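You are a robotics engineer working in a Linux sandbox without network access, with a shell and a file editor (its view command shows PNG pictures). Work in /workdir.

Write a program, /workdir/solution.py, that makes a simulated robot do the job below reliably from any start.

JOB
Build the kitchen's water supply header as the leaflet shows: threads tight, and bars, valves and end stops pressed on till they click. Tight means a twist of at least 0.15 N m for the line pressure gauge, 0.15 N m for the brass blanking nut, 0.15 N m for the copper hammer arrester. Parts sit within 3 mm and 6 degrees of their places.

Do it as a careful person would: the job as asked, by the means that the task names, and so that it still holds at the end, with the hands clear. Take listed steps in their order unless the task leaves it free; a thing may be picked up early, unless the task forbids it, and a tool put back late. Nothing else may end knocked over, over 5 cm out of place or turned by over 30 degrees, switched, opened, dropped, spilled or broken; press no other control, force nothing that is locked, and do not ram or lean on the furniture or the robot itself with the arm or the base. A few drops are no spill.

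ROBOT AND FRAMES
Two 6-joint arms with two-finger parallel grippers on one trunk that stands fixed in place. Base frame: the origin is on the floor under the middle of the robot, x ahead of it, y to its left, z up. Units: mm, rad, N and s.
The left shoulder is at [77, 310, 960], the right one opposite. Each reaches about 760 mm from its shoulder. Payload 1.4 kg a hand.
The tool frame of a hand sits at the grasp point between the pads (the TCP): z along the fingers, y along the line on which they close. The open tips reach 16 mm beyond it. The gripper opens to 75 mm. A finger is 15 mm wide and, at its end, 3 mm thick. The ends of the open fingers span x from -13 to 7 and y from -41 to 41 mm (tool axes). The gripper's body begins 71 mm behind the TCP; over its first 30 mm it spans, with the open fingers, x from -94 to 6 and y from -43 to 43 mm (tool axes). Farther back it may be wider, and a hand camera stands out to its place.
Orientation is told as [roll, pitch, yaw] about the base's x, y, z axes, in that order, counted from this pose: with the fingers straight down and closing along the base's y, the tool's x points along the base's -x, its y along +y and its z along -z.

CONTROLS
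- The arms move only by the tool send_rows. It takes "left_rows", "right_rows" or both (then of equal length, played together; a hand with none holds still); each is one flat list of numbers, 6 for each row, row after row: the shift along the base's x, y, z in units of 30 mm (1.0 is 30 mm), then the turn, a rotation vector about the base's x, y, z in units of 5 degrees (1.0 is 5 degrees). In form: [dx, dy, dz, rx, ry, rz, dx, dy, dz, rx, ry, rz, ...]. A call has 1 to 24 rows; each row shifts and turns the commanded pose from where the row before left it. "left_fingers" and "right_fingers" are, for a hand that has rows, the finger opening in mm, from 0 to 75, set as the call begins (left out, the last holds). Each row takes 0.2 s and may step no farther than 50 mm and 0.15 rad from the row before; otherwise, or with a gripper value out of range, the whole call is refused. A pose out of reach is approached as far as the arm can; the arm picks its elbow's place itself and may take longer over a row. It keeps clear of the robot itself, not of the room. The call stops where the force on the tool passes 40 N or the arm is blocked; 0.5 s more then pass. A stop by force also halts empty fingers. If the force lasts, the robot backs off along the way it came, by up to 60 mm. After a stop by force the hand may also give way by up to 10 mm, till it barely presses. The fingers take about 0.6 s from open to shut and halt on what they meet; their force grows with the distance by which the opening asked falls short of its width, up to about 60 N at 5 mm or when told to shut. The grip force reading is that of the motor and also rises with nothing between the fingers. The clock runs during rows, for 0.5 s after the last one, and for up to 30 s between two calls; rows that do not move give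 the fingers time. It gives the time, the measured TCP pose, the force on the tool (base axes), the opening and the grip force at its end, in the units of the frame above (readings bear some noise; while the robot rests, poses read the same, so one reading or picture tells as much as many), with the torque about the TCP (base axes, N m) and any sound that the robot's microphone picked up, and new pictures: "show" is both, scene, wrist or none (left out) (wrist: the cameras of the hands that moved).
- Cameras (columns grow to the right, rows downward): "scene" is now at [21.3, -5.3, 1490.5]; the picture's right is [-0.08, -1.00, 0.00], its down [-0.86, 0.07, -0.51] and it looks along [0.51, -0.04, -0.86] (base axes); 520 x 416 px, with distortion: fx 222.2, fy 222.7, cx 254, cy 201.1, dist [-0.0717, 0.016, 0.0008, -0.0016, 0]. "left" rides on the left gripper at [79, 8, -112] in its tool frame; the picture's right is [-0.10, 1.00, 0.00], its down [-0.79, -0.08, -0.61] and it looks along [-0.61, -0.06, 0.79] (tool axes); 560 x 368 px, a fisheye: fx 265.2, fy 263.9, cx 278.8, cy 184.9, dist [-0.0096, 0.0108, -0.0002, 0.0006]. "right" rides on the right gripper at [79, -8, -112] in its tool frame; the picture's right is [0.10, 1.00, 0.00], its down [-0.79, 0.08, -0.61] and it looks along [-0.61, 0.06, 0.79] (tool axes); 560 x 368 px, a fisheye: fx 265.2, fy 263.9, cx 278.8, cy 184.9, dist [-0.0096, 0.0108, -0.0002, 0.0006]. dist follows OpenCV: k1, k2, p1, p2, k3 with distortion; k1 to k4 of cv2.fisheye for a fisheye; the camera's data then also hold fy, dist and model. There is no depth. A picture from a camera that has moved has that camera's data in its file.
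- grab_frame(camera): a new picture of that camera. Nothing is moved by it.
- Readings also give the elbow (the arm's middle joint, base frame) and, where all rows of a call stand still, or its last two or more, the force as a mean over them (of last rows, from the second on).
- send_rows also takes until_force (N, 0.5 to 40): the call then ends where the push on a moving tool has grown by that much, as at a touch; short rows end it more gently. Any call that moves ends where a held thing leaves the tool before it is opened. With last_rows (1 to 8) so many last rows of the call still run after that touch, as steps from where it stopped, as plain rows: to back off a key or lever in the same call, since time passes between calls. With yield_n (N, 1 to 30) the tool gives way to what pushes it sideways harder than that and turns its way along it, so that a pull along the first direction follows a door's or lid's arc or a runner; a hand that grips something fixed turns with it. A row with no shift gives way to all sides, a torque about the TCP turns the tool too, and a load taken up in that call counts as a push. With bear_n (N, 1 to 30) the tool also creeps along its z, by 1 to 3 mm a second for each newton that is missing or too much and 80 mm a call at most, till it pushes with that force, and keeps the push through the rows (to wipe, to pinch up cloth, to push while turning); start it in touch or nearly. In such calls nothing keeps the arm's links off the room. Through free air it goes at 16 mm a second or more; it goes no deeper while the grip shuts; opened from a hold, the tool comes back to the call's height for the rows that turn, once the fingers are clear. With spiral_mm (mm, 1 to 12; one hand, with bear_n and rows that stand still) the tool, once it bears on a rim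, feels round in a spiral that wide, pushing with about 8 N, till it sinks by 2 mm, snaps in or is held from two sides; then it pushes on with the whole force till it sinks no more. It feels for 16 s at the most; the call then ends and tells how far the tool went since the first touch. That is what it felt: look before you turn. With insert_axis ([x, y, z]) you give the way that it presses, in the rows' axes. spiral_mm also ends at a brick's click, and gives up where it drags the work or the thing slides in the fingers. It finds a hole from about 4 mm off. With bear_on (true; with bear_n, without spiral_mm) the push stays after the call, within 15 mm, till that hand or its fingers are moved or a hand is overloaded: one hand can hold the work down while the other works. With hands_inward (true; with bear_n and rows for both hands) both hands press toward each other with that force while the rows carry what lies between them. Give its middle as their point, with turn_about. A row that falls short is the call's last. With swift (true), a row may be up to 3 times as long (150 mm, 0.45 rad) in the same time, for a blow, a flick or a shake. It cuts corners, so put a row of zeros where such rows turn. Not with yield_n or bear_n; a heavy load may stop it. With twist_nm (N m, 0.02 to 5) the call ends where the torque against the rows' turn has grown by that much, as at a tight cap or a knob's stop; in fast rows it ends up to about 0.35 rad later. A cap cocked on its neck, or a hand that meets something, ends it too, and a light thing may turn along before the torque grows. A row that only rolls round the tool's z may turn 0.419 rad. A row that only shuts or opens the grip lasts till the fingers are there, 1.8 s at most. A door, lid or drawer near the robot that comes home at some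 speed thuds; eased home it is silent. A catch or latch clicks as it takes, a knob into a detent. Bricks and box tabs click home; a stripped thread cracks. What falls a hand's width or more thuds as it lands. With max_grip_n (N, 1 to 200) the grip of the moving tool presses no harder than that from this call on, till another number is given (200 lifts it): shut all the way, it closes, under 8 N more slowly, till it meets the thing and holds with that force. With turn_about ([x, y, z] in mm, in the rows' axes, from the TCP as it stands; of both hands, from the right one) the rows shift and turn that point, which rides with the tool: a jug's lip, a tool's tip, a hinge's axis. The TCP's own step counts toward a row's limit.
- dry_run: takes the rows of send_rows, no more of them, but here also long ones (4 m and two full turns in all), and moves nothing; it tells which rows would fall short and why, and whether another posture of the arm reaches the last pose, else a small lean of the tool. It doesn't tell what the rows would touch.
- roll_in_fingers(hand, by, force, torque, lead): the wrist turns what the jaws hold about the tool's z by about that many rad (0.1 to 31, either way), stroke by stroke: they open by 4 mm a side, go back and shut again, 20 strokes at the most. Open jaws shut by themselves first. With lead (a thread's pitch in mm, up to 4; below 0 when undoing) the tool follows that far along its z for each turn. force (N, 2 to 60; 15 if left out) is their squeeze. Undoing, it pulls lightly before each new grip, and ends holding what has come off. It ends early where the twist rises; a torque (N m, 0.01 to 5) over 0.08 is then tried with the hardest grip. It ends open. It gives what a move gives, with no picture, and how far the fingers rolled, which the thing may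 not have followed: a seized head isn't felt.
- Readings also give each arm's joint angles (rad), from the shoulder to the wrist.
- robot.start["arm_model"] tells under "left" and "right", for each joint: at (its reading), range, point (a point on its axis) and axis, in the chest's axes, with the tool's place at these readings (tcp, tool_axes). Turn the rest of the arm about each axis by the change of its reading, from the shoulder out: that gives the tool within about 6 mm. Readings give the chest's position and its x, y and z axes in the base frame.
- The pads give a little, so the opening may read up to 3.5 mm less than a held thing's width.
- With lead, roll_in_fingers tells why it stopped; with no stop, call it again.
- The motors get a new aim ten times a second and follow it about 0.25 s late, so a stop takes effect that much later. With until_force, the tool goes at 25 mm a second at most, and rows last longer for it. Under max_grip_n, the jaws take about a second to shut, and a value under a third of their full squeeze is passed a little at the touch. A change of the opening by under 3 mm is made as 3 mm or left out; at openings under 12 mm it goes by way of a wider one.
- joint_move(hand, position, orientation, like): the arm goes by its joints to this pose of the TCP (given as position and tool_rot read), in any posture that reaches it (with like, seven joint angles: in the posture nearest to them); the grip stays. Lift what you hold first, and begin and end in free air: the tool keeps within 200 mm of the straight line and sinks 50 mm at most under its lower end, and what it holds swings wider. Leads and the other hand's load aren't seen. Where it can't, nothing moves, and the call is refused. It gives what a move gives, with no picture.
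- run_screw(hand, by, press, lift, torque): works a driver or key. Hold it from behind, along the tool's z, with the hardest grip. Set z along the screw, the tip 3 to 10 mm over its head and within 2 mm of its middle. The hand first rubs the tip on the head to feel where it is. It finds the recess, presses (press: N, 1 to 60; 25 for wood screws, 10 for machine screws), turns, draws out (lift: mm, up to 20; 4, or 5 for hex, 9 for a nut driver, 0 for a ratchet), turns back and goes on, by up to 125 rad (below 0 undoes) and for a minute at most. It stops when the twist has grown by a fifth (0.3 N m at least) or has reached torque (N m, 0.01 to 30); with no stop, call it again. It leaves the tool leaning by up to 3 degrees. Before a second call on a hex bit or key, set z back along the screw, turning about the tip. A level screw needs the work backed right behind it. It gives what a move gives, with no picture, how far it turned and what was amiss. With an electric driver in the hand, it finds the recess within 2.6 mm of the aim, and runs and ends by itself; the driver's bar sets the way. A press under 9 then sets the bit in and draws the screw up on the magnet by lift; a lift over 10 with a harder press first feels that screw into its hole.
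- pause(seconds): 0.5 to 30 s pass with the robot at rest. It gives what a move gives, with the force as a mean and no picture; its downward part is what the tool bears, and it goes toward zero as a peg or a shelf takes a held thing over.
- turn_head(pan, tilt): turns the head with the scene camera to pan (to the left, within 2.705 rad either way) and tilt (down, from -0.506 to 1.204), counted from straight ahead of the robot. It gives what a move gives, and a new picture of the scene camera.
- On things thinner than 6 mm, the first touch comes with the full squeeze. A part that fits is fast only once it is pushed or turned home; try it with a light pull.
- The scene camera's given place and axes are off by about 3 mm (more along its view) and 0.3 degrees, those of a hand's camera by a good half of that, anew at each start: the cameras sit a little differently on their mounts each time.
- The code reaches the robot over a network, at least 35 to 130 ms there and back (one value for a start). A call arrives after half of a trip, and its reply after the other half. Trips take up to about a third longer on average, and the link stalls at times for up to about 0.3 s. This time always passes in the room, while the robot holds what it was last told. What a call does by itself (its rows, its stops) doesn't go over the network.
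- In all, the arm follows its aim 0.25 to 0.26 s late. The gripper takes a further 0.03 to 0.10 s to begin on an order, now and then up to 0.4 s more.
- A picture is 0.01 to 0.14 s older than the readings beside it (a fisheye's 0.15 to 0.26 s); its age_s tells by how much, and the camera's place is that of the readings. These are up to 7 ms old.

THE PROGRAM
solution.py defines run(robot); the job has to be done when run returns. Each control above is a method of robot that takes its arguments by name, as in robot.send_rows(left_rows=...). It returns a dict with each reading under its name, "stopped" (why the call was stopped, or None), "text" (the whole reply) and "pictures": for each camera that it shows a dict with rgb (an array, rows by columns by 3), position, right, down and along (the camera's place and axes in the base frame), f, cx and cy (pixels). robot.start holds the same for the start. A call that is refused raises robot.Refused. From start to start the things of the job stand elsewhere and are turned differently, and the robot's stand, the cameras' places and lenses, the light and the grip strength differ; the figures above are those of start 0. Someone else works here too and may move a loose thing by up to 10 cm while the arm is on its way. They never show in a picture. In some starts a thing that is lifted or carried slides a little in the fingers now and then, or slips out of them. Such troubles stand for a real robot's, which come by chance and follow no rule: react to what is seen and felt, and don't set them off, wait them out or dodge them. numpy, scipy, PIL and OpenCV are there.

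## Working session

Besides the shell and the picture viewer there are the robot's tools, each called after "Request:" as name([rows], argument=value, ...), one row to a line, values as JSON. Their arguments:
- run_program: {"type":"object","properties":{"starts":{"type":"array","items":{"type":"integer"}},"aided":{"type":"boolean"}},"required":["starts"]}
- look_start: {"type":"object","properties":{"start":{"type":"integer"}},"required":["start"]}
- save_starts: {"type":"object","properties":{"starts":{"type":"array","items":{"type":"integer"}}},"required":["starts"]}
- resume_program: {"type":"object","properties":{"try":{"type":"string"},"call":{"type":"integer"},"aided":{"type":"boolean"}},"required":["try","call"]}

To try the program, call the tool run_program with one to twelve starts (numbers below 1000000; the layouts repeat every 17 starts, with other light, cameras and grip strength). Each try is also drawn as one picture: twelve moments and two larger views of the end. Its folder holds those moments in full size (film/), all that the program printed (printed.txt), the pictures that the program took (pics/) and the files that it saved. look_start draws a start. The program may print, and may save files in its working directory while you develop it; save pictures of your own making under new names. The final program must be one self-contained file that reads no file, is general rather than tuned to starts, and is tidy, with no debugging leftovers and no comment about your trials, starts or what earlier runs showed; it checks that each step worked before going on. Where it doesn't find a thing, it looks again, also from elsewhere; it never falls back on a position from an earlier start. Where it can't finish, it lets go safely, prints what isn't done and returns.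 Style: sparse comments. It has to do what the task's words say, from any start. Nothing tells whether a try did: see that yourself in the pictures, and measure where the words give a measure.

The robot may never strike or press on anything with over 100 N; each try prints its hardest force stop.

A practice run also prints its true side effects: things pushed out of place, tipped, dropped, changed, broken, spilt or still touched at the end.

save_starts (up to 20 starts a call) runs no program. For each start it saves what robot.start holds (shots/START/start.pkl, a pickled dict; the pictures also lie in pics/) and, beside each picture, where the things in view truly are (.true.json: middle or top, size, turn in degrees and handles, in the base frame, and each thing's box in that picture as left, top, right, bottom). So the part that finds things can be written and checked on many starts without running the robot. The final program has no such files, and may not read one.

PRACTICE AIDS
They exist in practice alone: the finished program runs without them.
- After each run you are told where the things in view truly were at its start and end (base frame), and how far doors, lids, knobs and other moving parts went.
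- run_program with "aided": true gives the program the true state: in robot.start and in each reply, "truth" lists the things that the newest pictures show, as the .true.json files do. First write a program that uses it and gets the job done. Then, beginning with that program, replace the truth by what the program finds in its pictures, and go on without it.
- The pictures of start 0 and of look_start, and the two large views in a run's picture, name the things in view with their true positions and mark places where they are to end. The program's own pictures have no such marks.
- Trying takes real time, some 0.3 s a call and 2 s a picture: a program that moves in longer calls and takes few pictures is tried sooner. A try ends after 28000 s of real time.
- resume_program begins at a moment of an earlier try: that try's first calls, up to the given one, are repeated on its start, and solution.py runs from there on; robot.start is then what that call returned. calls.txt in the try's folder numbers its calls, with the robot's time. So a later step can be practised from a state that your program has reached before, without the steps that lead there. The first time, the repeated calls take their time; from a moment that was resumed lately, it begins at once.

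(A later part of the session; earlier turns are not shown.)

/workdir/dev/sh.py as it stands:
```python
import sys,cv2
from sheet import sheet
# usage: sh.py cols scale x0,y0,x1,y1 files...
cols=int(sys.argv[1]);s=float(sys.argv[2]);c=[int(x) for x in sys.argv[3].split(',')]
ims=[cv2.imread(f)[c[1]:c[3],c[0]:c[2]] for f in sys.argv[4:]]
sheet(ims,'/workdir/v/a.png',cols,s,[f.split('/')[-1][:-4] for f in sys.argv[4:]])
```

```bash
cd /workdir; cat src/h_job.py
```

```text
# ---------------------------------------------------------------- the job

OUTLETS = (("red", 1), ("red", 0), ("blue", 1), ("blue", 2), ("blue", 0))
STEPS = ([("bar", "red", None), ("bar", "blue", None), ("nut", "red", 2), ("gauge", "blue", 3)]
         + [("valve", *outlet) for outlet in OUTLETS] + [("arrester", "red", 3)]
         + [(kind, *outlet) for kind in ("pipe", "stop") for outlet in OUTLETS])
ATTEMPTS = 10
DOUBTS_ON_MATE = dict(bar=spread([0.8, 0.8, 1], 0.4), valve=spread([0.4, 0.4, 1], [0.7, 0.7, 3]),
                      pipe=spread([0.3, 0.3, 0.4], [0.6, 0.6, 5]), stop=spread([2, 2, 0.7], [2, 2, 5]))


def part_for(step):
    kind, row, _ = step
    return kind, row if kind in ("bar", "valve", "pipe") else ""


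def describe(step):
    kind, row, port = step
    return f"the {row} bar" if port is None else f"the {kind} at port {port + 1} of the {row} bar"


class Job(Finder):
    def __init__(self, robot):
        super().__init__(robot)
        self.parts, self.fitted = [], {}

    def take_stock(self):
        shots = self.survey()
        self.parts = [t for t in self.world.things if t.kind not in FLATS]
        missing = [part_for(step) for step in STEPS]
        for thing in self.parts:
            missing.remove((thing.kind, thing.colour))
        # Parts with colours of their own come first, so that their brass isn't taken for the nut or a stop.
        for part in sorted(missing, key=lambda part: ("bar", "arrester", "gauge", "valve", "pipe", "nut", "stop").index(part[0])):
            self.parts.append(new_thing(*part))
            try:
                self.find(self.parts[-1], shots)
            except Trouble as trouble:
                self.recover(trouble)
        self.settle()

    def mate(self, step):
        kind, row, port = step
        if kind == "bar":
            return self.board
        return self.fitted[dict(pipe=("valve", row, port), stop=("pipe", row, port)).get(kind, ("bar", row, None))]

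    def seat(self, step):
        kind, row, port = step
        if kind == "bar":
            return self.board.T @ upright([ROW if row == "red" else -ROW, 0, 8.4], -np.pi / 2)
        if kind in SEAT_OVER_VALVE:
            return upright(apply(self.fitted["valve", row, port].T, EZ * SEAT_OVER_VALVE[kind]))
        return self.mate(step).T @ upright([PORTS[port], 0, 27.8], -np.pi / 2)

    def in_place(self, thing, seat):
        off, turn = offsets(thing, seat), rotvec((inverse(seat) @ thing.T)[:3, :3])
        self.trace("check", thing, off, turn / DEG)
        if thing.kind == "pipe":
            return mated(thing, seat) and off[0, 2] < 3
        return (norm(off[:, :2], axis=1).max() < 2.7 and off[:, 2].max() < (2.8 if thing in self.clicked else 1.8)
                and angle_between(thing.T[:3, 2], EZ) < 5.5 * DEG and (thing.kind == "stop" or abs(turn[2]) < 5 * DEG))

    def choose(self, step):
        """The loose part for this step that is the easiest to bring."""
        loose = [t for t in self.parts if (t.kind, t.colour) == part_for(step) and t not in self.fitted.values()]
        known = [t for t in loose if t in self.world.things]
        handy = [t for t in known if stands(t.T)] or known or loose[:1]
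        return handy[0] if len(handy) == 1 else min(handy, key=lambda t: self.plan(t, self.seat(step)).cost)

    def fetch(self, thing, step):
        """Takes a part in a grip that suits its seat. Gives the arm, and the place as it is known at any time."""
        for toll in (2, 3, 4, 6, 8, 12, 16, 24):
            leg = self.plan(thing, self.seat(step), toll)
            self.trace("leg", thing, leg)
            if leg.cost > 70:
                self.rake(thing)
            if leg.cost == np.inf:
                break
            if leg.start[:3, 2] @ thing.T[:3, 2] < 0:
                self.swap_ends(thing)
            end, seat = leg.end, self.seat(step)
            self.take(leg.arm, thing, leg.grasp)
            if thing.kind == "valve" and not leg.final and not lies(end):
                end = end @ spin_between(inverse(thing.frame.value), leg.grasp)
            if leg.final:
                return leg.arm, lambda: self.seat(step) @ inverse(seat) @ end
            self.set_down(leg.arm, end)
        thing.frame = None
        raise Lost(thing, "can't be taken where it was seen")

    def push_on(self, thing, step):
        started = mated(thing, self.seat(step))
        if not started:
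            self.clicked.discard(thing)
        arm, place = self.fetch(thing, step)
        if not started:
            self.lower(arm, place, self.mate(step))
        self.press(arm, place)
        self.attach(thing, self.mate(step), place(), DOUBTS_ON_MATE[thing.kind])
        doubts = [spread(0.1, 0.1), spread([2, 2, 5], 1 if thing.kind in ("bar", "pipe") else 4)]
        if not self.look(arm, {thing: doubts, **self.leaning(self.mate(step), place())}):
            raise Lost(thing, "didn't stay on")
        if not self.in_place(thing, self.seat(step)):
            raise Trouble(f"the {thing.name} isn't home")
        if thing.kind == "pipe":
            self.attach(thing, self.mate(step), place(), DOUBTS_ON_MATE["pipe"])
        if thing.kind != "pipe" and thing not in self.clicked:
            # A valve looks alike at both ends, but the wrong one slides home without a click.
            if thing.kind == "valve":
                self.swap_ends(thing)
                self.unknown_ends.discard(thing)
            raise Trouble(f"the {thing.name} hasn't clicked")

    def screw_on(self, thing, step):
        if not mated(thing, self.seat(step)):
            arm, place = self.fetch(thing, step)
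            self.lower(arm, place, self.mate(step))
            self.catch_thread(arm, place)
        self.screw(thing, lambda: self.seat(step))

    def empty_hand(self, arm):
        if arm.load:
            arm.set_fingers(0)
            self.check_grip(arm)
            self.put_away(arm)
        elif arm.shut:
            self.let_go(arm)

    def let_go(self, arm):
        if arm.load:
            self.rehome(arm.load, None, spread(2, 3))
        arm.set_fingers(arm.gap + 10)
        self.withdraw(arm, arm.T)

    def recover(self, trouble, tries=3):
        """Gets both hands empty and clear."""
        print(trouble)
        if isinstance(trouble, Lost) and trouble.thing in self.world.things:
            self.world.things.remove(trouble.thing)
        try:
            for arm in self.arms:
                if tries:
                    self.empty_hand(arm)
                elif arm.shut:
                    self.let_go(arm)
        except Trouble as further:
            if tries:
                self.recover(further, tries - 1)

    def mount(self, step):
        thing, vain_searches = self.choose(step), 0
        for _ in range(ATTEMPTS):
            try:
                if thing not in self.world.things:
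                    self.find(thing, seat=self.seat(step))
                    if self.plan(thing, self.seat(step)).cost > 40:
                        thing = self.choose(step)
                (self.screw_on if thing.kind in THREADED else self.push_on)(thing, step)
                self.fitted[step] = thing
                return
            except Trouble as trouble:
                self.recover(trouble)
            vain_searches += not thing.frame
            if vain_searches == 3:
                break
        raise Trouble(f"{describe(step)} won't go on")

    def stand_back(self):
        for arm in self.arms:
            try:
                self.go_home(arm)
            except Trouble as trouble:
                print(trouble)


def run(robot):
    job = Job(robot)
    try:
        job.take_stock()
        for step in STEPS:
            job.mount(step)
    except Exception as trouble:
        job.recover(trouble)
    if job.world.things:
        job.stand_back()
    left = [describe(step) for step in STEPS if step not in job.fitted]
    print("Not done: " + ", ".join(left) if left else "The header is built.")
```

```bash
cd /workdir; ls runs/044_start189/pics | sed -n 1,400p | awk -F_ '{print}' | tr '\n' ' ' | cut -c1-3000; echo; grep -n "slip\|left the\|thud" runs/044_start189/log.txt | head; cat dev/t37.py | head -30
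```

```text
000_left.json 000_left.png 000_right.json 000_right.png 000_scene.json 000_scene.png 003_scene.json 003_scene.png 005_left.json 005_left.png 008_left.json 008_left.png 011_left.json 011_left.png 013_left.json 013_left.png 015_left.json 015_left.png 018_left.json 018_left.png 020_left.json 020_left.png 023_left.json 023_left.png 025_left.json 025_left.png 027_left.json 027_left.png 031_right.json 031_right.png 034_right.json 034_right.png 036_right.json 036_right.png 039_right.json 039_right.png 041_right.json 041_right.png 043_right.json 043_right.png 046_right.json 046_right.png 049_right.json 049_right.png 051_right.json 051_right.png 054_right.json 054_right.png 058_left.json 058_left.png 061_left.json 061_left.png 065_right.json 065_right.png 068_right.json 068_right.png 072_left.json 072_left.png 075_left.json 075_left.png 077_left.json 077_left.png 087_left.json 087_left.png 093_left.json 093_left.png 095_left.json 095_left.png 106_left.json 106_left.png 110_right.json 110_right.png 117_right.json 117_right.png 123_right.json 123_right.png 125_right.json 125_right.png 134_right.json 134_right.png 138_left.json 138_left.png 145_left.json 145_left.png 149_left.json 149_left.png 151_left.json 151_left.png 157_left.json 157_left.png 178_left.json 178_left.png 197_left.json 197_left.png 216_left.json 216_left.png 235_left.json 235_left.png 254_left.json 254_left.png 259_left.json 259_left.png 265_left.json 265_left.png 281_left.json 281_left.png 291_left.json 291_left.png 296_left.json 296_left.png 301_right.json 301_right.png 312_left.json 312_left.png 316_left.json 316_left.png 319_left.json 319_left.png 322_left.json 322_left.png 325_left.json 325_left.png 328_left.json 328_left.png 330_left.json 330_left.png 332_left.json 332_left.png 334_scene.json 334_scene.png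 336_left.json 336_left.png 338_left.json 338_left.png 341_right.json 341_right.png 343_right.json 343_right.png 346_right.json 346_right.png 348_right.json 348_right.png 350_scene.json 350_scene.png 352_right.json 352_right.png 354_right.json 354_right.png 357_left.json 357_left.png 359_left.json 359_left.png 361_left.json 361_left.png 363_left.json 363_left.png 366_left.json 366_left.png 368_left.json 368_left.png 371_right.json 371_right.png 374_right.json 374_right.png 376_right.json 376_right.png 378_right.json 378_right.png 382_left.json 382_left.png 384_left.json 384_left.png 386_left.json 386_left.png 388_left.json 388_left.png 391_right.json 391_right.png 393_right.json 393_right.png 395_right.json 395_right.png 397_right.json 397_right.png 399_right.json 399_right.png 401_right.json 401_right.png 405_left.json 405_left.png 408_right.json 408_right.png 410_right.json 410_right.png 412_right.json 412_right.png 414_right.json 414_right.png 416_right.json 416_right.png 418_right.json 418_right.png 421_right.json 421_right.png 423_right.json 423_right.png 425_right.json 425_right.png 427_right.json 427_right.png 429_right.json 429_right.png 431_right.json 431_right.png 433_right

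125:  #266 stopped in row 6 (right hand): the held thing left the tool; the commanded pose is now the measured one ['heard: thud']
126:!! #266 t=480.4 Stopped('stopped in row 6 (right hand): the held thing left the tool; the commanded pose is now the measured one')
127:stopped in row 6 (right hand): the held thing left the tool; the commanded pose is now the measured one
from harness import *
import sys
run,a,b=sys.argv[1],int(sys.argv[2]),int(sys.argv[3])
f=open('/workdir/runs/'+run+'/calls.pkl','rb')
while True:
    try:n,name,kw,d=pickle.load(f)
    except Exception:break
    if n>b:break
    if n>=a:
        side='left' if 'left_rows' in kw or kw.get('camera')=='left' else 'right'
        pr(n,name,side,len(kw.get(side+'_rows',[]))//6,kw.get(side+'_fingers'),d.get('time'),*[np.array(d[side+k])*m for k,m in(('_position',1),('_tool_rot',57.3),('_wrist_force',1),('_finger_gap',1),('_finger_force',1)) if side+k in d],notes(d) if name!='grab_frame' else '')
```

View /workdir/runs/044_start189/film.png

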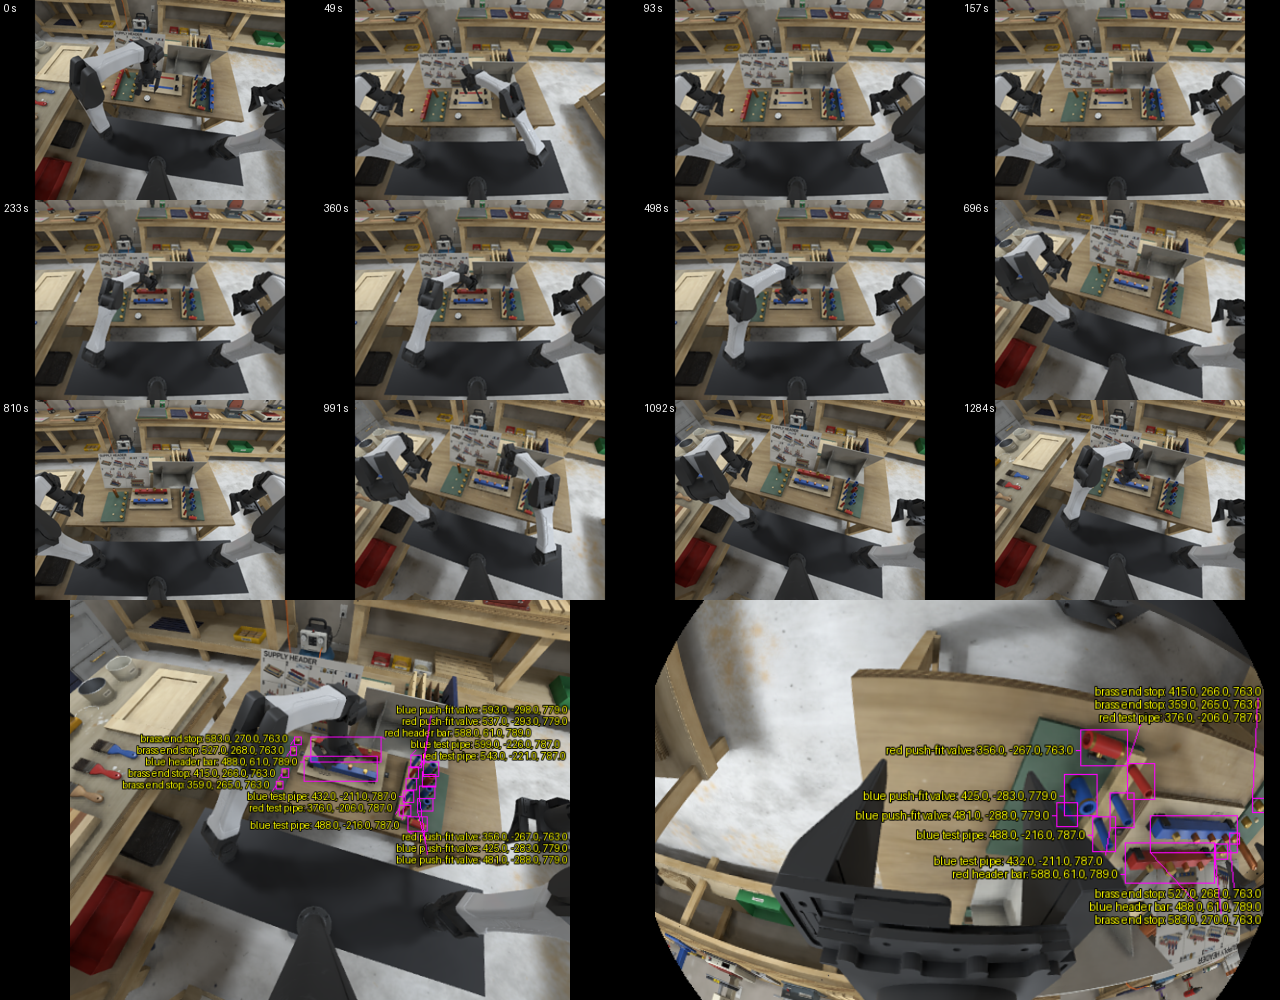

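```bash
cd /workdir/dev; python3 t37.py 044_start189 252 280 | cut -c1-230; sed -n 112,135p ../runs/044_start189/log.txt | cut -c1-220; cd ..; python3 dev/sh.py 2 1 0,0,560,368 runs/044_start189/pics/{281,291,296}_left.png runs/044_start189/pics/301_right.png runs/044_start189/pics/{312,316}_left.png
```

```text
252 grab_frame left 0 None None 
253 send_rows left 1 0.0 456.9 [581.7  13.4 820.9] [ -2.7 -45.4  24.7] [-2.9  3.5  0. ] 27.4 53.1 []
254 send_rows left 2 None 457.9 [582.9  16.3 820. ] [ -4.  -45.6  19.5] [ 5.3 -6.   2.4] 26.9 53.2 []
255 send_rows left 1 57.0 459.2 [583.1  18.2 820.9] [ -2.  -45.7  17. ] [ 0.   0.2 -0.8] 56.9 0.0 []
256 send_rows left 3 None 460.4 [583.6  13.4 823.4] [ -3.2 -45.7  24.8] [-3.   2.2  0.5] 56.9 0.0 []
257 grab_frame left 0 None None 
258 send_rows left 5 None 462.3 [582.2  14.4 858.2] [ -3.2 -45.4  25.1] [-0.6 -0.5 -1.8] 56.9 0.0 []
259 send_rows left 19 None 467.1 [276.2 460.3 967.8] [ 1.1 -3.3  3.1] [2.3 0.9 1.1] 56.9 0.0 []
260 send_rows right 22 75.0 472.3 [353.5 150.7 842.2] [ -2.7 -28.7  64.9] [ 0.4 -0.2  0.2] 74.9 0.1 []
261 grab_frame right 0 None None 
262 send_rows right 7 None 474.6 [350.6 150.  795.5] [ -2.4 -28.1  64.9] [ 0.  -0.4  1.8] 74.9 0.0 []
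263 send_rows right 1 None 475.4 [354.1 150.3 795.6] [ -2.6 -28.3  64.9] [ 0.4  1.3 -0.3] 74.9 0.1 []
264 send_rows right 1 0.0 477.1 [353.9 150.5 795.2] [ -2.6 -28.2  64.8] [0.6 1.9 0.3] 48.8 53.1 []
265 send_rows right 2 None 478.1 [354.5 149.2 812.5] [ -2.6 -27.9  64.8] [-1.3 -0.8 -3.1] 48.8 53.1 []
266 send_rows right 17 None 480.4 [426.5  81.8 842.1] [ -3.5 -28.7  61.1] [-0.5 -1.1 -1.1] 0.0 41.2 ['heard: thud']
267 send_rows right 1 0.0 481.2 [426.4  81.9 842.2] [ -3.4 -28.7  61.1] [-0.1  0.5 -0.2] 0.0 40.8 []
268 send_rows right 1 10.0 482.2 [426.2  81.9 842.3] [ -3.4 -28.7  61.1] [-0.8  0.1  0.3] 10.0 0.0 []
269 send_rows right 4 None 483.6 [426.8  80.6 870. ] [ -3.2 -28.6  61. ] [ 1.3  1.7 -2.7] 10.0 0.0 []
270 send_rows right 20 None 488.6 [ 274.  -477.3  969.9] [-3.5 -6.   4.7] [-0.1  0.2 -0.1] 10.0 0.0 []
271 send_rows left 15 75.0 492.4 [450.1  75.8 913.4] [ 1.4 -0.5 22.7] [-3.4  0.6 -1.2] 74.9 0.2 []
272 grab_frame left 0 None None 
273 send_rows left 24 75.0 498.1 [428.5  73.  920.7] [  -1.3   -9.2 -136.6] [ 2.8 -2.   0.1] 74.9 0.2 []
274 send_rows left 2 75.0 499.1 [428.4  73.2 920.6] [  -1.4   -9.2 -136.6] [ 2.  -0.9 -0.4] 74.9 0.1 []
275 grab_frame left 0 None None 
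276 send_rows left 24 75.0 505.4 [335.   53.3 867.7] [ 1.1 -0.3  3. ] [ 2.9 -0.5  0.3] 74.9 0.1 []
277 send_rows left 1 75.0 506.2 [335.   53.3 867.7] [ 1.1 -0.3  3. ] [ 1.9 -1.2 -0.5] 74.9 0.1 []
278 grab_frame left 0 None None 
279 send_rows left 24 75.0 512.2 [314.9  59.7 873.9] [  -1.2   -9.6 -156.9] [ 3.4 -4.8 -0.3] 74.9 0.1 []
280 send_rows left 2 75.0 513.2 [313.5  59.1 873.2] [  -1.4   -9.6 -157.1] [ 1.2 -0.7  0.6] 74.9 0.0 []
  #245 t=448.0 turn left [-0.4 -0.1  0.5  0.2 -0.   0.1] 0.6 0.3 [-6.4  3.1  3.9] 27.1
  #246 t=449.0 turn left [ 0.   0.   1.7  0.  -0.1  0.3] 1.9 2.5 [ 9.6 -8.2  0.1] 27.1
  #247 t=450.0 turn left [-0.2  0.1  1.1  0.1 -0.4  0.8] 2.1 2.2 [ 3.1 -2.5  3.4] 27.1
  #248 t=451.0 turn left [-0.4  0.6  1.2 -0.  -0.2  1.1] 2.8 3.0 [ 5.  -4.8  0.8] 27.0
  #249 t=452.0 turn left [-0.3  0.6  0.5 -0.3 -0.1  1.8] 5.2 5.4 [-1.2 -2.5  2.2] 27.0
  #252 look nut q [67, 67, 67] [589.6  22.4 793.9] [ -0.2  -0.2 -30.5]
  #252 t=455.4 screw nut 24 0.4 1 129.1 1.3
  #254 t=457.9 turn left [ 1.2  0.3  0.9 -0.7 -0.7  1.6] 4.1 4.5 [ 5.3 -6.   2.4] 26.9
  #257 look nut q [69, 68, 59] [589.7  22.4 793.9] [ -0.   -0.3 -30.5]
  #257 t=460.4 screw nut 25 0.4 1 137.0 1.3
== checkpoint 02 at call 258 t=462.3 cpu 38
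LEG gauge right True 0.2 h [ 0.  0. 39.] from (60, 25) to (50, 25) [490.5 -36.9 793.1] [ 0. -0.  1.]
  #261 look gauge q [74, 63, 71] [361.7 139.8 739. ] [-0.1  0.1 35.7]
  #266 stopped in row 6 (right hand): the held thing left the tool; the commanded pose is now the measured one ['heard: thud']
!! #266 t=480.4 Stopped('stopped in row 6 (right hand): the held thing left the tool; the commanded pose is now the measured one')
stopped in row 6 (right hand): the held thing left the tool; the commanded pose is now the measured one
!! #267 t=481.2 Lost("the gauge isn't in the fingers")
the gauge isn't in the fingers
  #275 t=499.1 examine gauge [433.2  71.6 788.3] [-0. -0.  1.] 1 7 -23 0 False
  #281 t=513.2 examine gauge [281.3 -12.8 751.2] [0.2 0.8 0.5] 11 9 -31 0 False
  #281 t=513.2 examine gauge [282.1 -26.3 752. ] [0.2 0.9 0.4] 7 8 -34 0 False
  #286 t=528.5 examine gauge [293.4  13.8 746.5] [-0.   0.8  0.6] 13 8 -26 0 False
  #286 t=528.5 examine gauge [336.9 125.7 775.3] [-1.  -0.  -0.2] 6 9 -34 0 False
  #290 t=543.2 examine gauge [252.4  46.1 747.3] [0.9 0.1 0.4] 5 11 -34 0 False
```

View /workdir/v/a.png

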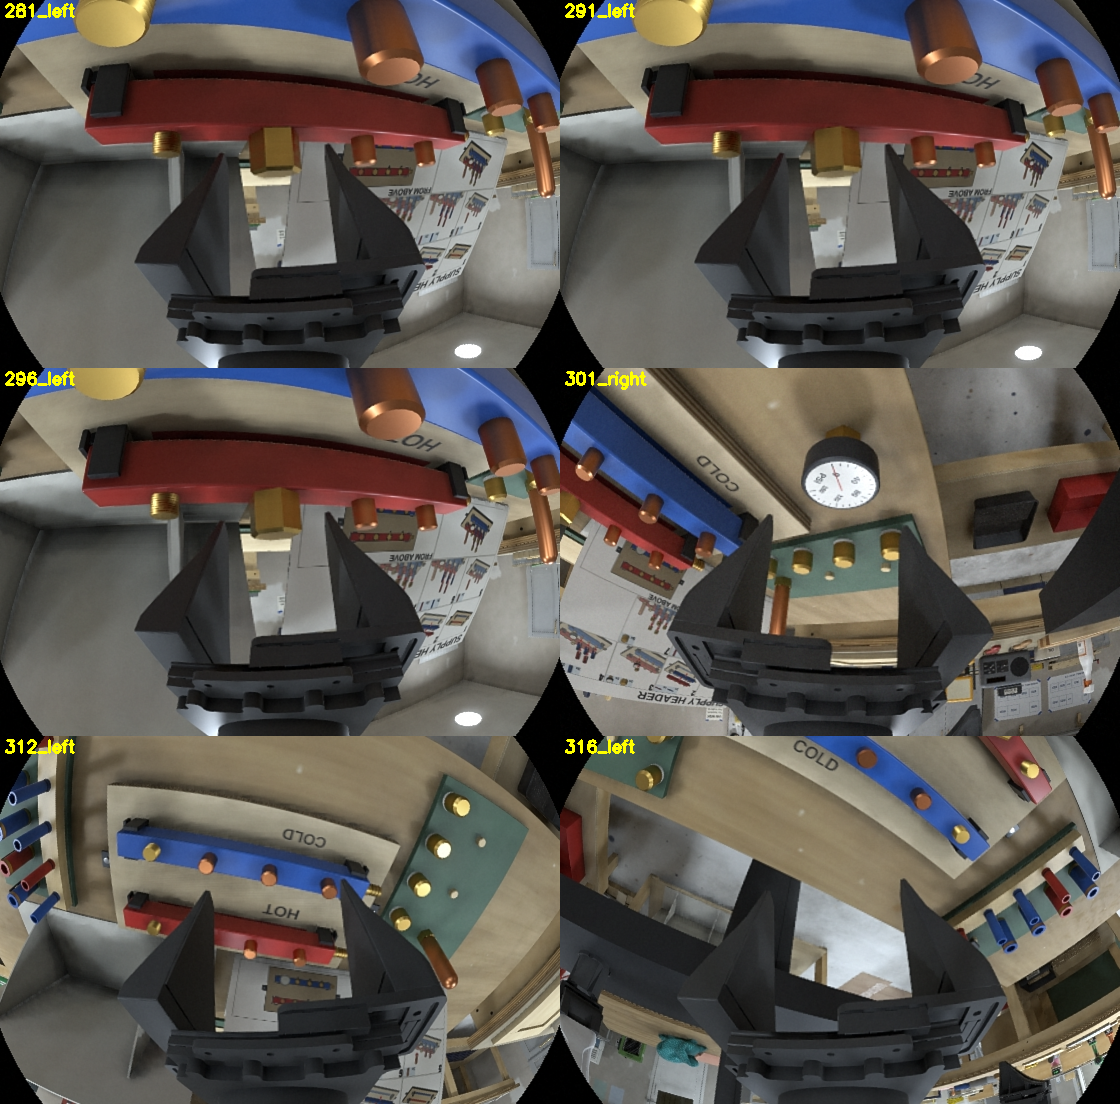

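```bash
cd /workdir; for f in $(grep -l "held thing left" runs/0[2-4]*/log.txt); do echo "== $f"; awk '/^  #.*held thing left/{print; n=0; on=1; first=1; next} on&&/examine/{ if(first){print; first=0} else if($0~/True$/){print; on=0} if($0~/True$/) on=0}' $f | sed 's/the commanded pose is now the measured one//; s/the held thing left the tool;//' | cut -c1-140; done | head -150
```

```text
== runs/027_start85/log.txt
  #874 stopped in row 5 (left hand):   []
  #882 t=1442.7 examine stop [525.7 284.1 802.2] [-0.  0.  1.] 1 17 -15 0
== runs/027_start91/log.txt
  #292 stopped in row 8 (right hand):   ['heard: thud']
  #300 t=570.2 examine gauge [504.6  67.  849.8] [-0.1 -0.   1. ] 1 12 -24 0
== runs/027_start99/log.txt
  #68 stopped in row 5 (left hand):   []
  #75 t=160.6 examine red bar [568.3 447.5 823.4] [-0.1 -0.1  1. ] 1 9 -79 0
== runs/028_start99/log.txt
  #441 stopped in row 8 (right hand):   []
  #450 t=772.2 examine red valve [375.8 -10.6 767.9] [ 0.3 -0.7  0.7] 1 19 -24 0
  #464 stopped in row 8 (right hand):   []
  #473 t=833.7 examine red valve [420.7 -31.6 782.7] [-0.7  0.7  0.1] 1 3 -41 0
== runs/030_start111/log.txt
  #455 stopped in row 7 (left hand):   []
  #463 t=788.0 examine red valve [469.9 -37.6 815.5] [0. 0. 1.] 1 7 -49 0
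== runs/030_start22/log.txt
  #498 stopped in row 4 (right hand):   []
  #505 t=926.7 examine blue valve [ 563.7 -223.2  826.4] [ 0. -0.  1.] 1 15 -31 0
== runs/035_start141/log.txt
  #763 stopped in row 13 (left hand):   ['heard: thud']
  #770 t=1361.8 examine stop [555.1 187.9 927.2] [0. 0. 1.] 1 24 -7 0
== runs/036_start154/log.txt
  #916 stopped in row 6 (left hand):   []
  #923 t=1622.8 examine stop [574.  182.6 824.8] [-0.1  0.  -1. ] 1 22 -10 0
== runs/036_start155/log.txt
  #453 stopped in row 5 (right hand):   []
  #460 t=820.1 examine blue valve [ 429.8 -232.1  831.9] [-0.2  0.   1. ] 1 19 -19 0
== runs/036_start159/log.txt
  #103 stopped in row 4 (right hand):   []
  #110 t=212.8 examine blue bar [ 535.9 -422.8  827.4] [-0.1 -0.1  1. ] 1 9 -89 0
== runs/036_start163/log.txt
  #838 stopped in row 8 (left hand):   []
  #845 t=1427.8 examine stop [594.4 192.8 839.3] [ 0. -0.  1.] 1 27 -4 0
  #856 stopped in row 1 (left hand):   []
  #863 t=1465.8 examine stop [481.7 290.8 768. ] [-0.  0.  1.] 1 30 2 0
== runs/039_start180/log.txt
  #402 stopped in row 9 (left hand):   []
  #410 t=702.2 examine red valve [436.  -23.4 852.4] [ 0. -0.  1.] 1 16 -31 0
  #482 stopped in row 4 (left hand):   []
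  #489 t=862.3 examine red valve [585.2  75.4 892.7] [ 0.  0. -1.] 1 19 -28 0
== runs/039_start181/log.txt
  #60 stopped in row 1 (left hand):   []
  #68 t=121.3 examine red bar [525.6 417.5 778.9] [-0.2  0.   1. ] 1 30 2 0
  #672 stopped in row 19 (right hand):   []
  #679 t=1136.9 examine arrester [621.4 -41.8 830.6] [ 0. -0.  1.] 1 24 -12 0
== runs/044_start189/log.txt
  #266 stopped in row 6 (right hand):   ['heard: thud']
  #275 t=499.1 examine gauge [433.2  71.6 788.3] [-0. -0.  1.] 1 7 -23 0 False
  #330 t=642.0 examine gauge [ 601.9 -215.2  757.5] [ 0.8 -0.   0.6] 4 26 -2 0 True
```

```bash
cd /workdir; cat src/d_arm.py
```

```text
# ---------------------------------------------------------------- moving

class Trouble(Exception):
    pass


class Stopped(Trouble):
    """The robot ended a move early."""


def blend(A, B, count):
    step = difference(B, A)
    return [nudged(A, step * (i + 1) / count) for i in range(count)]


def subdivide(poses, mm, degrees):
    path = []
    for A, B in zip(poses, poses[1:]):
        step = difference(B, A)
        path += blend(A, B, int(max(norm(step[:3]) / mm, norm(step[3:]) / DEG / degrees)) + 1)
    return path


def hand_points(gap, sign):
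    """Points on the skin of a hand; those of the fingers come first."""
    points = []
    for z, back, thickness in FINGER_SECTIONS:
        for x, y in itertools.product(np.linspace(7, back, 3 if z > -20 else 4), (0, thickness)):
            points += [[x, gap / 2 + y, z], [x, -gap / 2 - y, z]]
    points += itertools.product((6, -27, -60, -94), (-45, -22, 0, 22, 45), (-71, -101))
    points += itertools.product((-5, -85), (-30, 0, 30), (-140, -180))
    points += [[x, 8 * sign, -128] for x in (15, 30, 45, 60)]
    points += [[84, 8 * sign, -118] + 18 * unit(way) for way in itertools.product((-1, 0, 1), repeat=3) if any(way)]
    return np.array(points, float)


FINGER_SECTIONS = ((16, -4, 3), (10, -9, 4.5), (3, -15, 6), (-5, -23, 8), (-15, -33, 10.5), (-27, -45, 14),
                   (-40, -64, 19), (-50, -94, 23.5), (-68, -94, 24))
FINGER_POINTS = 124
UNDERSIDE = np.vstack([RING * 36 - EZ * 31, RING[::3] * 19 - EZ * 40, -EZ * 42])
WEIGHTS = dict(bar=3.3, nut=0.5, gauge=0.8, arrester=1.0, valve=0.4, pipe=0.1, stop=0.3)


class Relief:
    """How high things stand over each spot, from the robot's own body to the leaflet's stands behind the board."""

    CELL, CORNER, SIZE = 2.0, np.array([170.0, -780.0]), (375, 780)
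    ROOMS = (0, 2, 4, 6, 10, 16, 24)

    def __init__(self, solids, board):
        x, y = np.indices(self.SIZE) * self.CELL + (self.CORNER - board[:2])[:, None, None]
        heights = (board[2] - 18 + 4 * np.maximum(x - np.where(abs(y) < 455, 112, 210), 0)).astype(np.float32)
        heights[:4] = BODY_HEIGHT
        for corners in sorted(solids, key=lambda c: c[:, 2].max()):
            cells = np.round((corners[:, :2] - self.CORNER)[:, ::-1] / self.CELL).astype(np.int32)
            cv2.fillConvexPoly(heights, cv2.convexHull(cells), float(corners[:, 2].max()))
        discs = [cv2.getStructuringElement(cv2.MORPH_ELLIPSE, (room + 1, room + 1)) for room in self.ROOMS]
        self.layers = np.stack([cv2.dilate(heights, disc) for disc in discs], -1)

    def over(self, points):
        cells = np.clip(np.round((points[..., :2] - self.CORNER) / self.CELL), 0, np.array(self.SIZE) - 1).astype(int)
        return self.layers[cells[..., 0], cells[..., 1]]

    def hides(self, point, eyes):
        sight = point + (eyes - point)[..., None, :] * np.linspace(0.05, 0.8, 40)[:, None]
        return (self.over(sight)[..., 0] > sight[..., 2]).any(-1)

    def clearance(self, points):
        """The room around each set of points; it only grows on the way up."""
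        return np.minimum(points[..., 2:].astype(np.float32) - self.over(points), np.float32(self.ROOMS)).max(-1).min(-1)


class Arm:
    PLAY = np.array([0.11, 0, 0, 0, 0.05, 0]) * DEG
    SAG = np.array([0, 0.045, 0.07, 0.15, 0.15, 0]) * DEG
    STIFFNESS, STRAIN = np.array([80, 80, 80, 10, 10, 10]), 17 * DEG
    FRICTION = np.array([0.13, 0.08, 0.14, 0.21, 0.21, 0.16]) * DEG
    SLACK = np.diag((np.array([0.06, 0.04, 0.04, 0.08, 0.06, 0.1]) * DEG) ** 2)

    def __init__(self, rig, side):
        start, world = rig.robot.start, rig.world
        self.rig, self.side, self.sign = rig, side, 1 if side == "left" else -1
        self.chain, self.home = Chain(start, side), tool_pose((280, self.sign * 465, 965), 0, 5 * DEG)
        self.given_mount = inverse(self.chain.start_tool) @ camera_pose(start["pictures"][side])
        self.offsets = world.add(Angles(), np.diag((np.array([1, 1, 1, 3, 2, 3]) * DEG) ** 2))
        self.base = world.add(Frame(pose(self.chain.points[0])), spread([6, 5, 3], [0.4, 0.7, 0.3]))
        self.mount = world.add(Frame(self.given_mount), spread(2, 0.2))
        self.q, self.read, self.aim = self.chain.start_q, self.chain.start_tool, self.chain.start_tool
        self.gap, self.play, self.travel = start[side + "_finger_gap"], np.zeros(6), 0.0
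        self.force, self.torque, self.unsure, self.barred = np.zeros(3), np.zeros(3), 0.5, []
        self.last = Stance(self, self.bent(self.q), self.gap, world.add(Angles(), self.SLACK))
        self.covers, self.load, self.shut, self.lead, self.wrench = {}, None, False, np.zeros(6), np.zeros(6)

    def cover(self, gap):
        return self.covers.get(round(gap)) or self.covers.setdefault(round(gap), hand_shape(round(gap)))

    def bent(self, q):
        strain = self.chain.solve(self.aim) - q
        strain -= np.clip(strain, -0.4 * DEG, 0.4 * DEG)
        return q + self.play + self.SAG * (self.chain.gravity(q) - self.STIFFNESS * strain)

    def pass_through(self, q):
        self.play = np.clip(self.play - (q - self.q), -self.PLAY, self.PLAY)
        self.travel += abs(q - self.q).max()
        self.q = q

    def note(self, read):
        self.read = read
        self.pass_through(self.chain.solve(read))

    @property
    def stance(self):
        if self.travel > 0.002 or abs(self.gap - self.last.gap) > 1:
            kept = 0.9 * np.exp(-self.travel / 0.3)
            slack = self.rig.world.add(Angles(kept * self.last.slack.value), (1 - kept ** 2) * self.SLACK,
                                       [(self.last.slack, kept * np.eye(6))])
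            self.last, self.travel = Stance(self, self.bent(self.q), self.gap, slack), 0.0
        elif self.travel:
            self.last, self.travel = Stance(self, self.bent(self.q), self.gap, self.last.slack), 0.0
        return self.last

    @property
    def T(self):
        return self.stance.tool()

    def true_joints(self, T):
        return self.chain.solve(pose(self.chain.points[0]) @ inverse(self.base.value) @ T)

    def true_pose(self, q):
        return self.base.value @ pose(-self.chain.points[0]) @ self.chain.forward(q)[0]

    def ease(self, T):
        """How far, in degrees, the joints stay from their limits and the elbow from being straight."""
        q = self.true_joints(T)
        q[..., 2] = np.minimum(q[..., 2], self.chain.solve(T)[..., 2])
        low = np.maximum(self.chain.low + np.maximum(self.offsets.value, 0), [-9, -9, 0.53, -9, -9, -9])
        high = self.chain.high + np.minimum(self.offsets.value, 0)
        return (np.minimum(q - low, high - q) * [1, 1, 0.7, 1, 1, 1]).min(-1) / DEG

    def torques(self, J, T, wrench):
        """What the motors add to carry the load and to put out a force and twist at the pads."""
        W = lever(T[:3, :3] @ PINCH).T @ (wrench * [1, 1, 1, 1000, 1000, 1000])
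        if self.load:
            middle = apply(self.load.frame.value, self.load.shape.middle)
            W = W + lever(T[:3, :3] @ middle)[2] * WEIGHTS[self.load.kind]
        return np.clip(J.T @ W / 1000, -self.STRAIN * self.STIFFNESS, self.STRAIN * self.STIFFNESS)

    def orders(self, path, wrenches):
        """For each true pose: the readings there, the orders that hold it, and the width of friction's band."""
        slack = 0.9 * self.stance.slack.value
        start = previous = self.true_joints(self.T)
        play, rows = self.play, []
        for T, wrench in zip(path, wrenches):
            if self.ease(T) < -4:
                raise Trouble(f"the {self.side} arm can't reach {np.round(T[:3, 3])}")
            q = self.true_joints(T)
            gravity, motor = self.chain.gravity(q), self.torques(self.chain.forward(q)[1], T, wrench)
            play = np.clip(play - (q - previous), -self.PLAY, self.PLAY)
            read = q - self.offsets.value - self.SAG * (gravity - motor) - play - slack * np.exp(-abs(q - start).max() / 0.3)
            rows.append((read, read + motor / self.STIFFNESS, self.FRICTION + 0.04 * abs(gravity - motor) * DEG * [0, 1, 0.5, 1, 0, 0]))
            previous = q
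        return np.swapaxes(rows, 0, 1)

    def send(self, joints, rest=0, fingers=None, **options):
        """Plays these orders for the joints, one a row."""
        aims = [self.aim]
        for q in joints:
            aims += subdivide([aims[-1], self.chain.forward(q)[0]], 49, 8.5)
        steps = [difference(B, A) for A, B in zip(aims, aims[1:])] + [np.zeros(6)] * rest
        if fingers is not None:
            self.shut = fingers == 0
            options[self.side + "_fingers"] = float(np.clip(fingers, 0, 75))
        for first in range(0, len(steps), 24):
            rows = np.array(steps[first:first + 24]) / np.r_[[30] * 3, [5 * DEG] * 3]
            reply = self.rig.call("send_rows", **{self.side + "_rows": rows.ravel().tolist()}, **options)
            self.aim = aims[min(first + 24, len(aims) - 1)]
            if reply["stopped"]:
                self.aim, self.unsure, self.wrench = self.read, 5.0, np.zeros(6)
                raise Stopped(reply["stopped"])

    def play_path(self, path, wrenches=None, free=False, **options):
        """Takes the tool through these true poses, one a row. In free air, the miss corrects later orders."""
        wrenches = np.zeros((len(path), 6)) if wrenches is None else wrenches
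        reads, holds, bands = self.orders(path, wrenches)
        lead, joints = self.lead, []
        for read, before, hold, band in zip(reads, [self.q, *reads], holds, bands):
            lead = np.clip(lead + (read - before) / (0.1 * DEG), -1, 1)
            joints.append(hold + lead * band)
        self.unsure = min(self.unsure + 0.05 + abs(reads[-1] - self.q).max(), max(self.unsure, 0.7))
        for q in reads[:-1]:
            self.pass_through(q)
        self.lead, self.wrench = lead, wrenches[-1]
        self.send(joints, **options)
        if free:
            self.unsure /= 1 + self.unsure
            self.aim = self.chain.forward(self.chain.solve(self.aim) - self.unsure * (reads[-1] - self.q))[0]

    def follow(self, poses, mm=40, degrees=7, **options):
        self.play_path(subdivide([self.T, *poses], mm, degrees), **options)

    def skin(self, gap=None):
        points = hand_points(self.gap if gap is None else gap, self.sign)
        return np.vstack([points, apply(self.load.frame.value, self.load.shape.skin)]) if self.load else points

    def room(self, T, relief, skin):
        """The room around the hand's skin, the wrist's motors and the forearm, at each of these poses."""
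        _, J, joints = self.chain.forward(self.true_joints(T))
        elbow, wrist, neck = np.moveaxis(apply(self.base.value, joints[..., 2:5, :] - self.chain.points[0]), -2, 0)
        centres = neck + 22 * J[..., 3:, 4] * self.chain.axes[4, 0], neck, wrist, 0.7 * wrist + 0.3 * elbow
        return relief.clearance(np.concatenate([carried(T, skin)] + [c[..., None, :] + UNDERSIDE for c in centres], -2))

    def way_out(self, T, relief, skin, least=0):
        """Poses from this one to where all is clear around the tool: straight up, and back where the reach ends."""
        slants = np.outer((0, 0.4, -0.4, 1, -1, 2, -2, 5, -5), unit(cross(EZ, T[:3, 1])))
        path, room, ease = [T], self.room(T, relief, skin), self.ease(T)
        while len(path) < 16:
            high = self.load or apply(path[-1], skin)[:, 2].min() > BENCH_HEIGHT + 60
            if high and room >= 16 and len(path) > least:
                break
            poses = np.array([shifted(path[-1], 9 * way) for way in unit(EZ + slants)])
            rooms, eases = self.room(poses, relief, skin), self.ease(poses)
            able = np.flatnonzero((eases >= min(ease, 0)) & (rooms >= min(room, 6) - 0.5))
            if not len(able):
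                break
            path, room, ease = path + [poses[able[0]]], rooms[able[0]], eases[able[0]]
        return path

    def swing(self, A, B, relief, skin):
        """A path by the joints that passes over everything; a load is carried low, lest it fall far."""
        a, b = self.true_joints(A), self.true_joints(B)
        middle = np.r_[(a[0] + b[0]) / 2, self.true_joints(self.home)[1:5], (a[5] + b[5]) / 2]
        lifts = np.arange(-15 if self.load else 0, 28)
        at_ends = self.room(np.array([A, B]), relief, skin).min() - 2

        def lifted(q, lift):
            q = q + lift[..., None] * np.array([0, -1.2, 0, 1.2, 0, 0]) * DEG
            q[..., 3] = np.clip(q[..., 3], min(a[3], b[3], -78 * DEG), max(a[3], b[3], 78 * DEG))
            return self.true_pose(q)

        for needed, corners in itertools.product((15, 5), ([a, b], [a, middle, b])):
            line = np.vstack([np.linspace(p, r, int(norm((r - p) * [70, 60, 50, 30, 25, 25])) + 2) for p, r in zip(corners, corners[1:])])
            blocked = self.room(lifted(line[:, None], lifts), relief, skin) < min(needed, at_ends)
            if not blocked[:, -1].any():
                floor = np.where(blocked, lifts + 1, lifts[0]).max(1)
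                floor[[0, -1]], steps = 0, np.arange(len(line))
                lift = (floor - 0.8 * np.maximum(abs(steps[:, None] - steps) - 1, 0)).max(1)
                return subdivide([A, *lifted(line, lift), B], 9, 3)
        raise Trouble(f"the {self.side} arm finds no free way")

    def go(self, goal, relief, fingers=None):
        """Rises clear, swings over, and comes down on the goal."""
        skin = self.skin(self.gap if fingers is None else fingers)
        up, down = self.way_out(self.T, relief, self.skin()), self.way_out(goal, relief, skin)
        if len(up) > 1:
            self.play_path(up[1:])
        mm, degrees = (22, 6) if self.load else (40, 7.5)
        way, path = self.swing(up[-1], down[-1], relief, skin), up[-1:]
        for T, following in zip(way, way[1:]):
            step = difference(following, path[-1])
            if norm(step[:3]) > mm or norm(step[3:]) > degrees * DEG:
                path.append(T)
        self.play_path(path[1:] + down[-1:] + down[::-1], free=True, fingers=fingers, rest=1)

    def creep(self, T, mm=0.8, tries=4, point=np.zeros(3)):
        """Works against the joints' friction till a point on the tool is where this pose puts it."""
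        for attempt in range(tries + 1):
            miss = (apply(T, point) - apply(self.T, point)) * [1, 1, 0.4]
            if norm(miss) < mm * (1 + 0.15 * attempt) and norm(difference(T, self.T)[3:]) < 1.2 * DEG:
                return True
            if attempt < tries:
                self.lead = np.zeros(6)
                self.play_path([T], free=True)
        return False

    def push(self, T, wrench, rows=4, **options):
        wrenches = np.linspace(self.wrench, np.r_[wrench, 0, 0, 0][:6], rows + 1)[1:]
        self.play_path([T] * rows, wrenches, **options)

    def set_fingers(self, gap, **options):
        self.send([], 1, gap, **options)


class Rig:
    def __init__(self, robot):
        self.robot, self.world, self.clicked = robot, World(), set()
        self.arms = self.left, self.right = Arm(self, "left"), Arm(self, "right")

    def call(self, name, **arguments):
        try:
            reply = getattr(self.robot, name)(**arguments)
        except self.robot.Refused as refusal:
            raise Trouble(f"{name} was refused: {refusal}")
        if any(line.startswith("heard") and ("snap" in line or "click" in line) for line in reply["text"].splitlines()):
            self.clicked |= {arm.load for arm in self.arms}
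        for arm in self.arms:
            if arm.side + "_position" in reply:
                turn = Rotation.from_euler("xyz", reply[arm.side + "_tool_rot"]).as_matrix()
                arm.note(pose(reply[arm.side + "_position"], turn @ FINGERS_DOWN))
                arm.gap = reply[arm.side + "_finger_gap"]
                arm.force, arm.torque = (np.array(reply[arm.side + k]) for k in ("_wrist_force", "_ft_torque"))
        return reply

    def shoot(self, arm):
        picture = self.call("grab_frame", camera=arm.side)["pictures"][arm.side]
        arm.note(camera_pose(picture) @ inverse(arm.given_mount))
        return Shot(picture, arm.mount, arm, {a: a.stance for a in self.arms})

    def overview(self, pan=0.0, tilt=0.95):
        picture = self.call("turn_head", pan=pan, tilt=tilt)["pictures"]["scene"]
        mount = self.world.add(Frame(camera_pose(picture)), spread(3, 0.3))
        return Shot(picture, mount, None, {a: a.stance for a in self.arms})

    def settle(self, shots=()):
        needed = [t.frame for t in self.world.things]
        for arm in self.arms:
            needed += [arm.offsets, arm.base, arm.mount, arm.last.slack]
        for shot in shots:
            needed += [shot.mount] + [stance.slack for stance in shot.stances.values()]
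        self.world.settle(needed)

    def relief(self, without=()):
        things = [t for t in self.world.things if not t.holder and t not in without]
        return Relief([apply(t.T, part) for t in things for part in t.shape.parts], self.world.things[0].p)

    def attach(self, thing, mate, T, noise):
        """Takes a thing to lie at this pose, as surely as its mate's pose is known."""
        thing.frame = self.world.add(Frame(T), noise, [(mate.frame, lever(T[:3, 3] - mate.p))])

    def rehome(self, thing, holder, noise):
        """Lets a thing ride on a hand from now on, or stay where it is."""
        T, slopes = thing.holder.stance.carry(thing.frame) if thing.holder else (thing.T, [(thing.frame, np.eye(6))])
        frame = Frame(T)
        if holder:
            frame.value = inverse(holder.T) @ T
            back = both(holder.T[:3, :3].T)
            slopes += [(u, -J) for u, J in holder.stance.carry(frame)[1] if u is not frame]
            slopes, noise = [(u, back @ J) for u, J in slopes], back @ noise @ back.T
        if thing.holder:
            thing.holder.load = None
        thing.frame, thing.holder = self.world.add(frame, noise, slopes), holder
        if holder:
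            holder.load = thing
```

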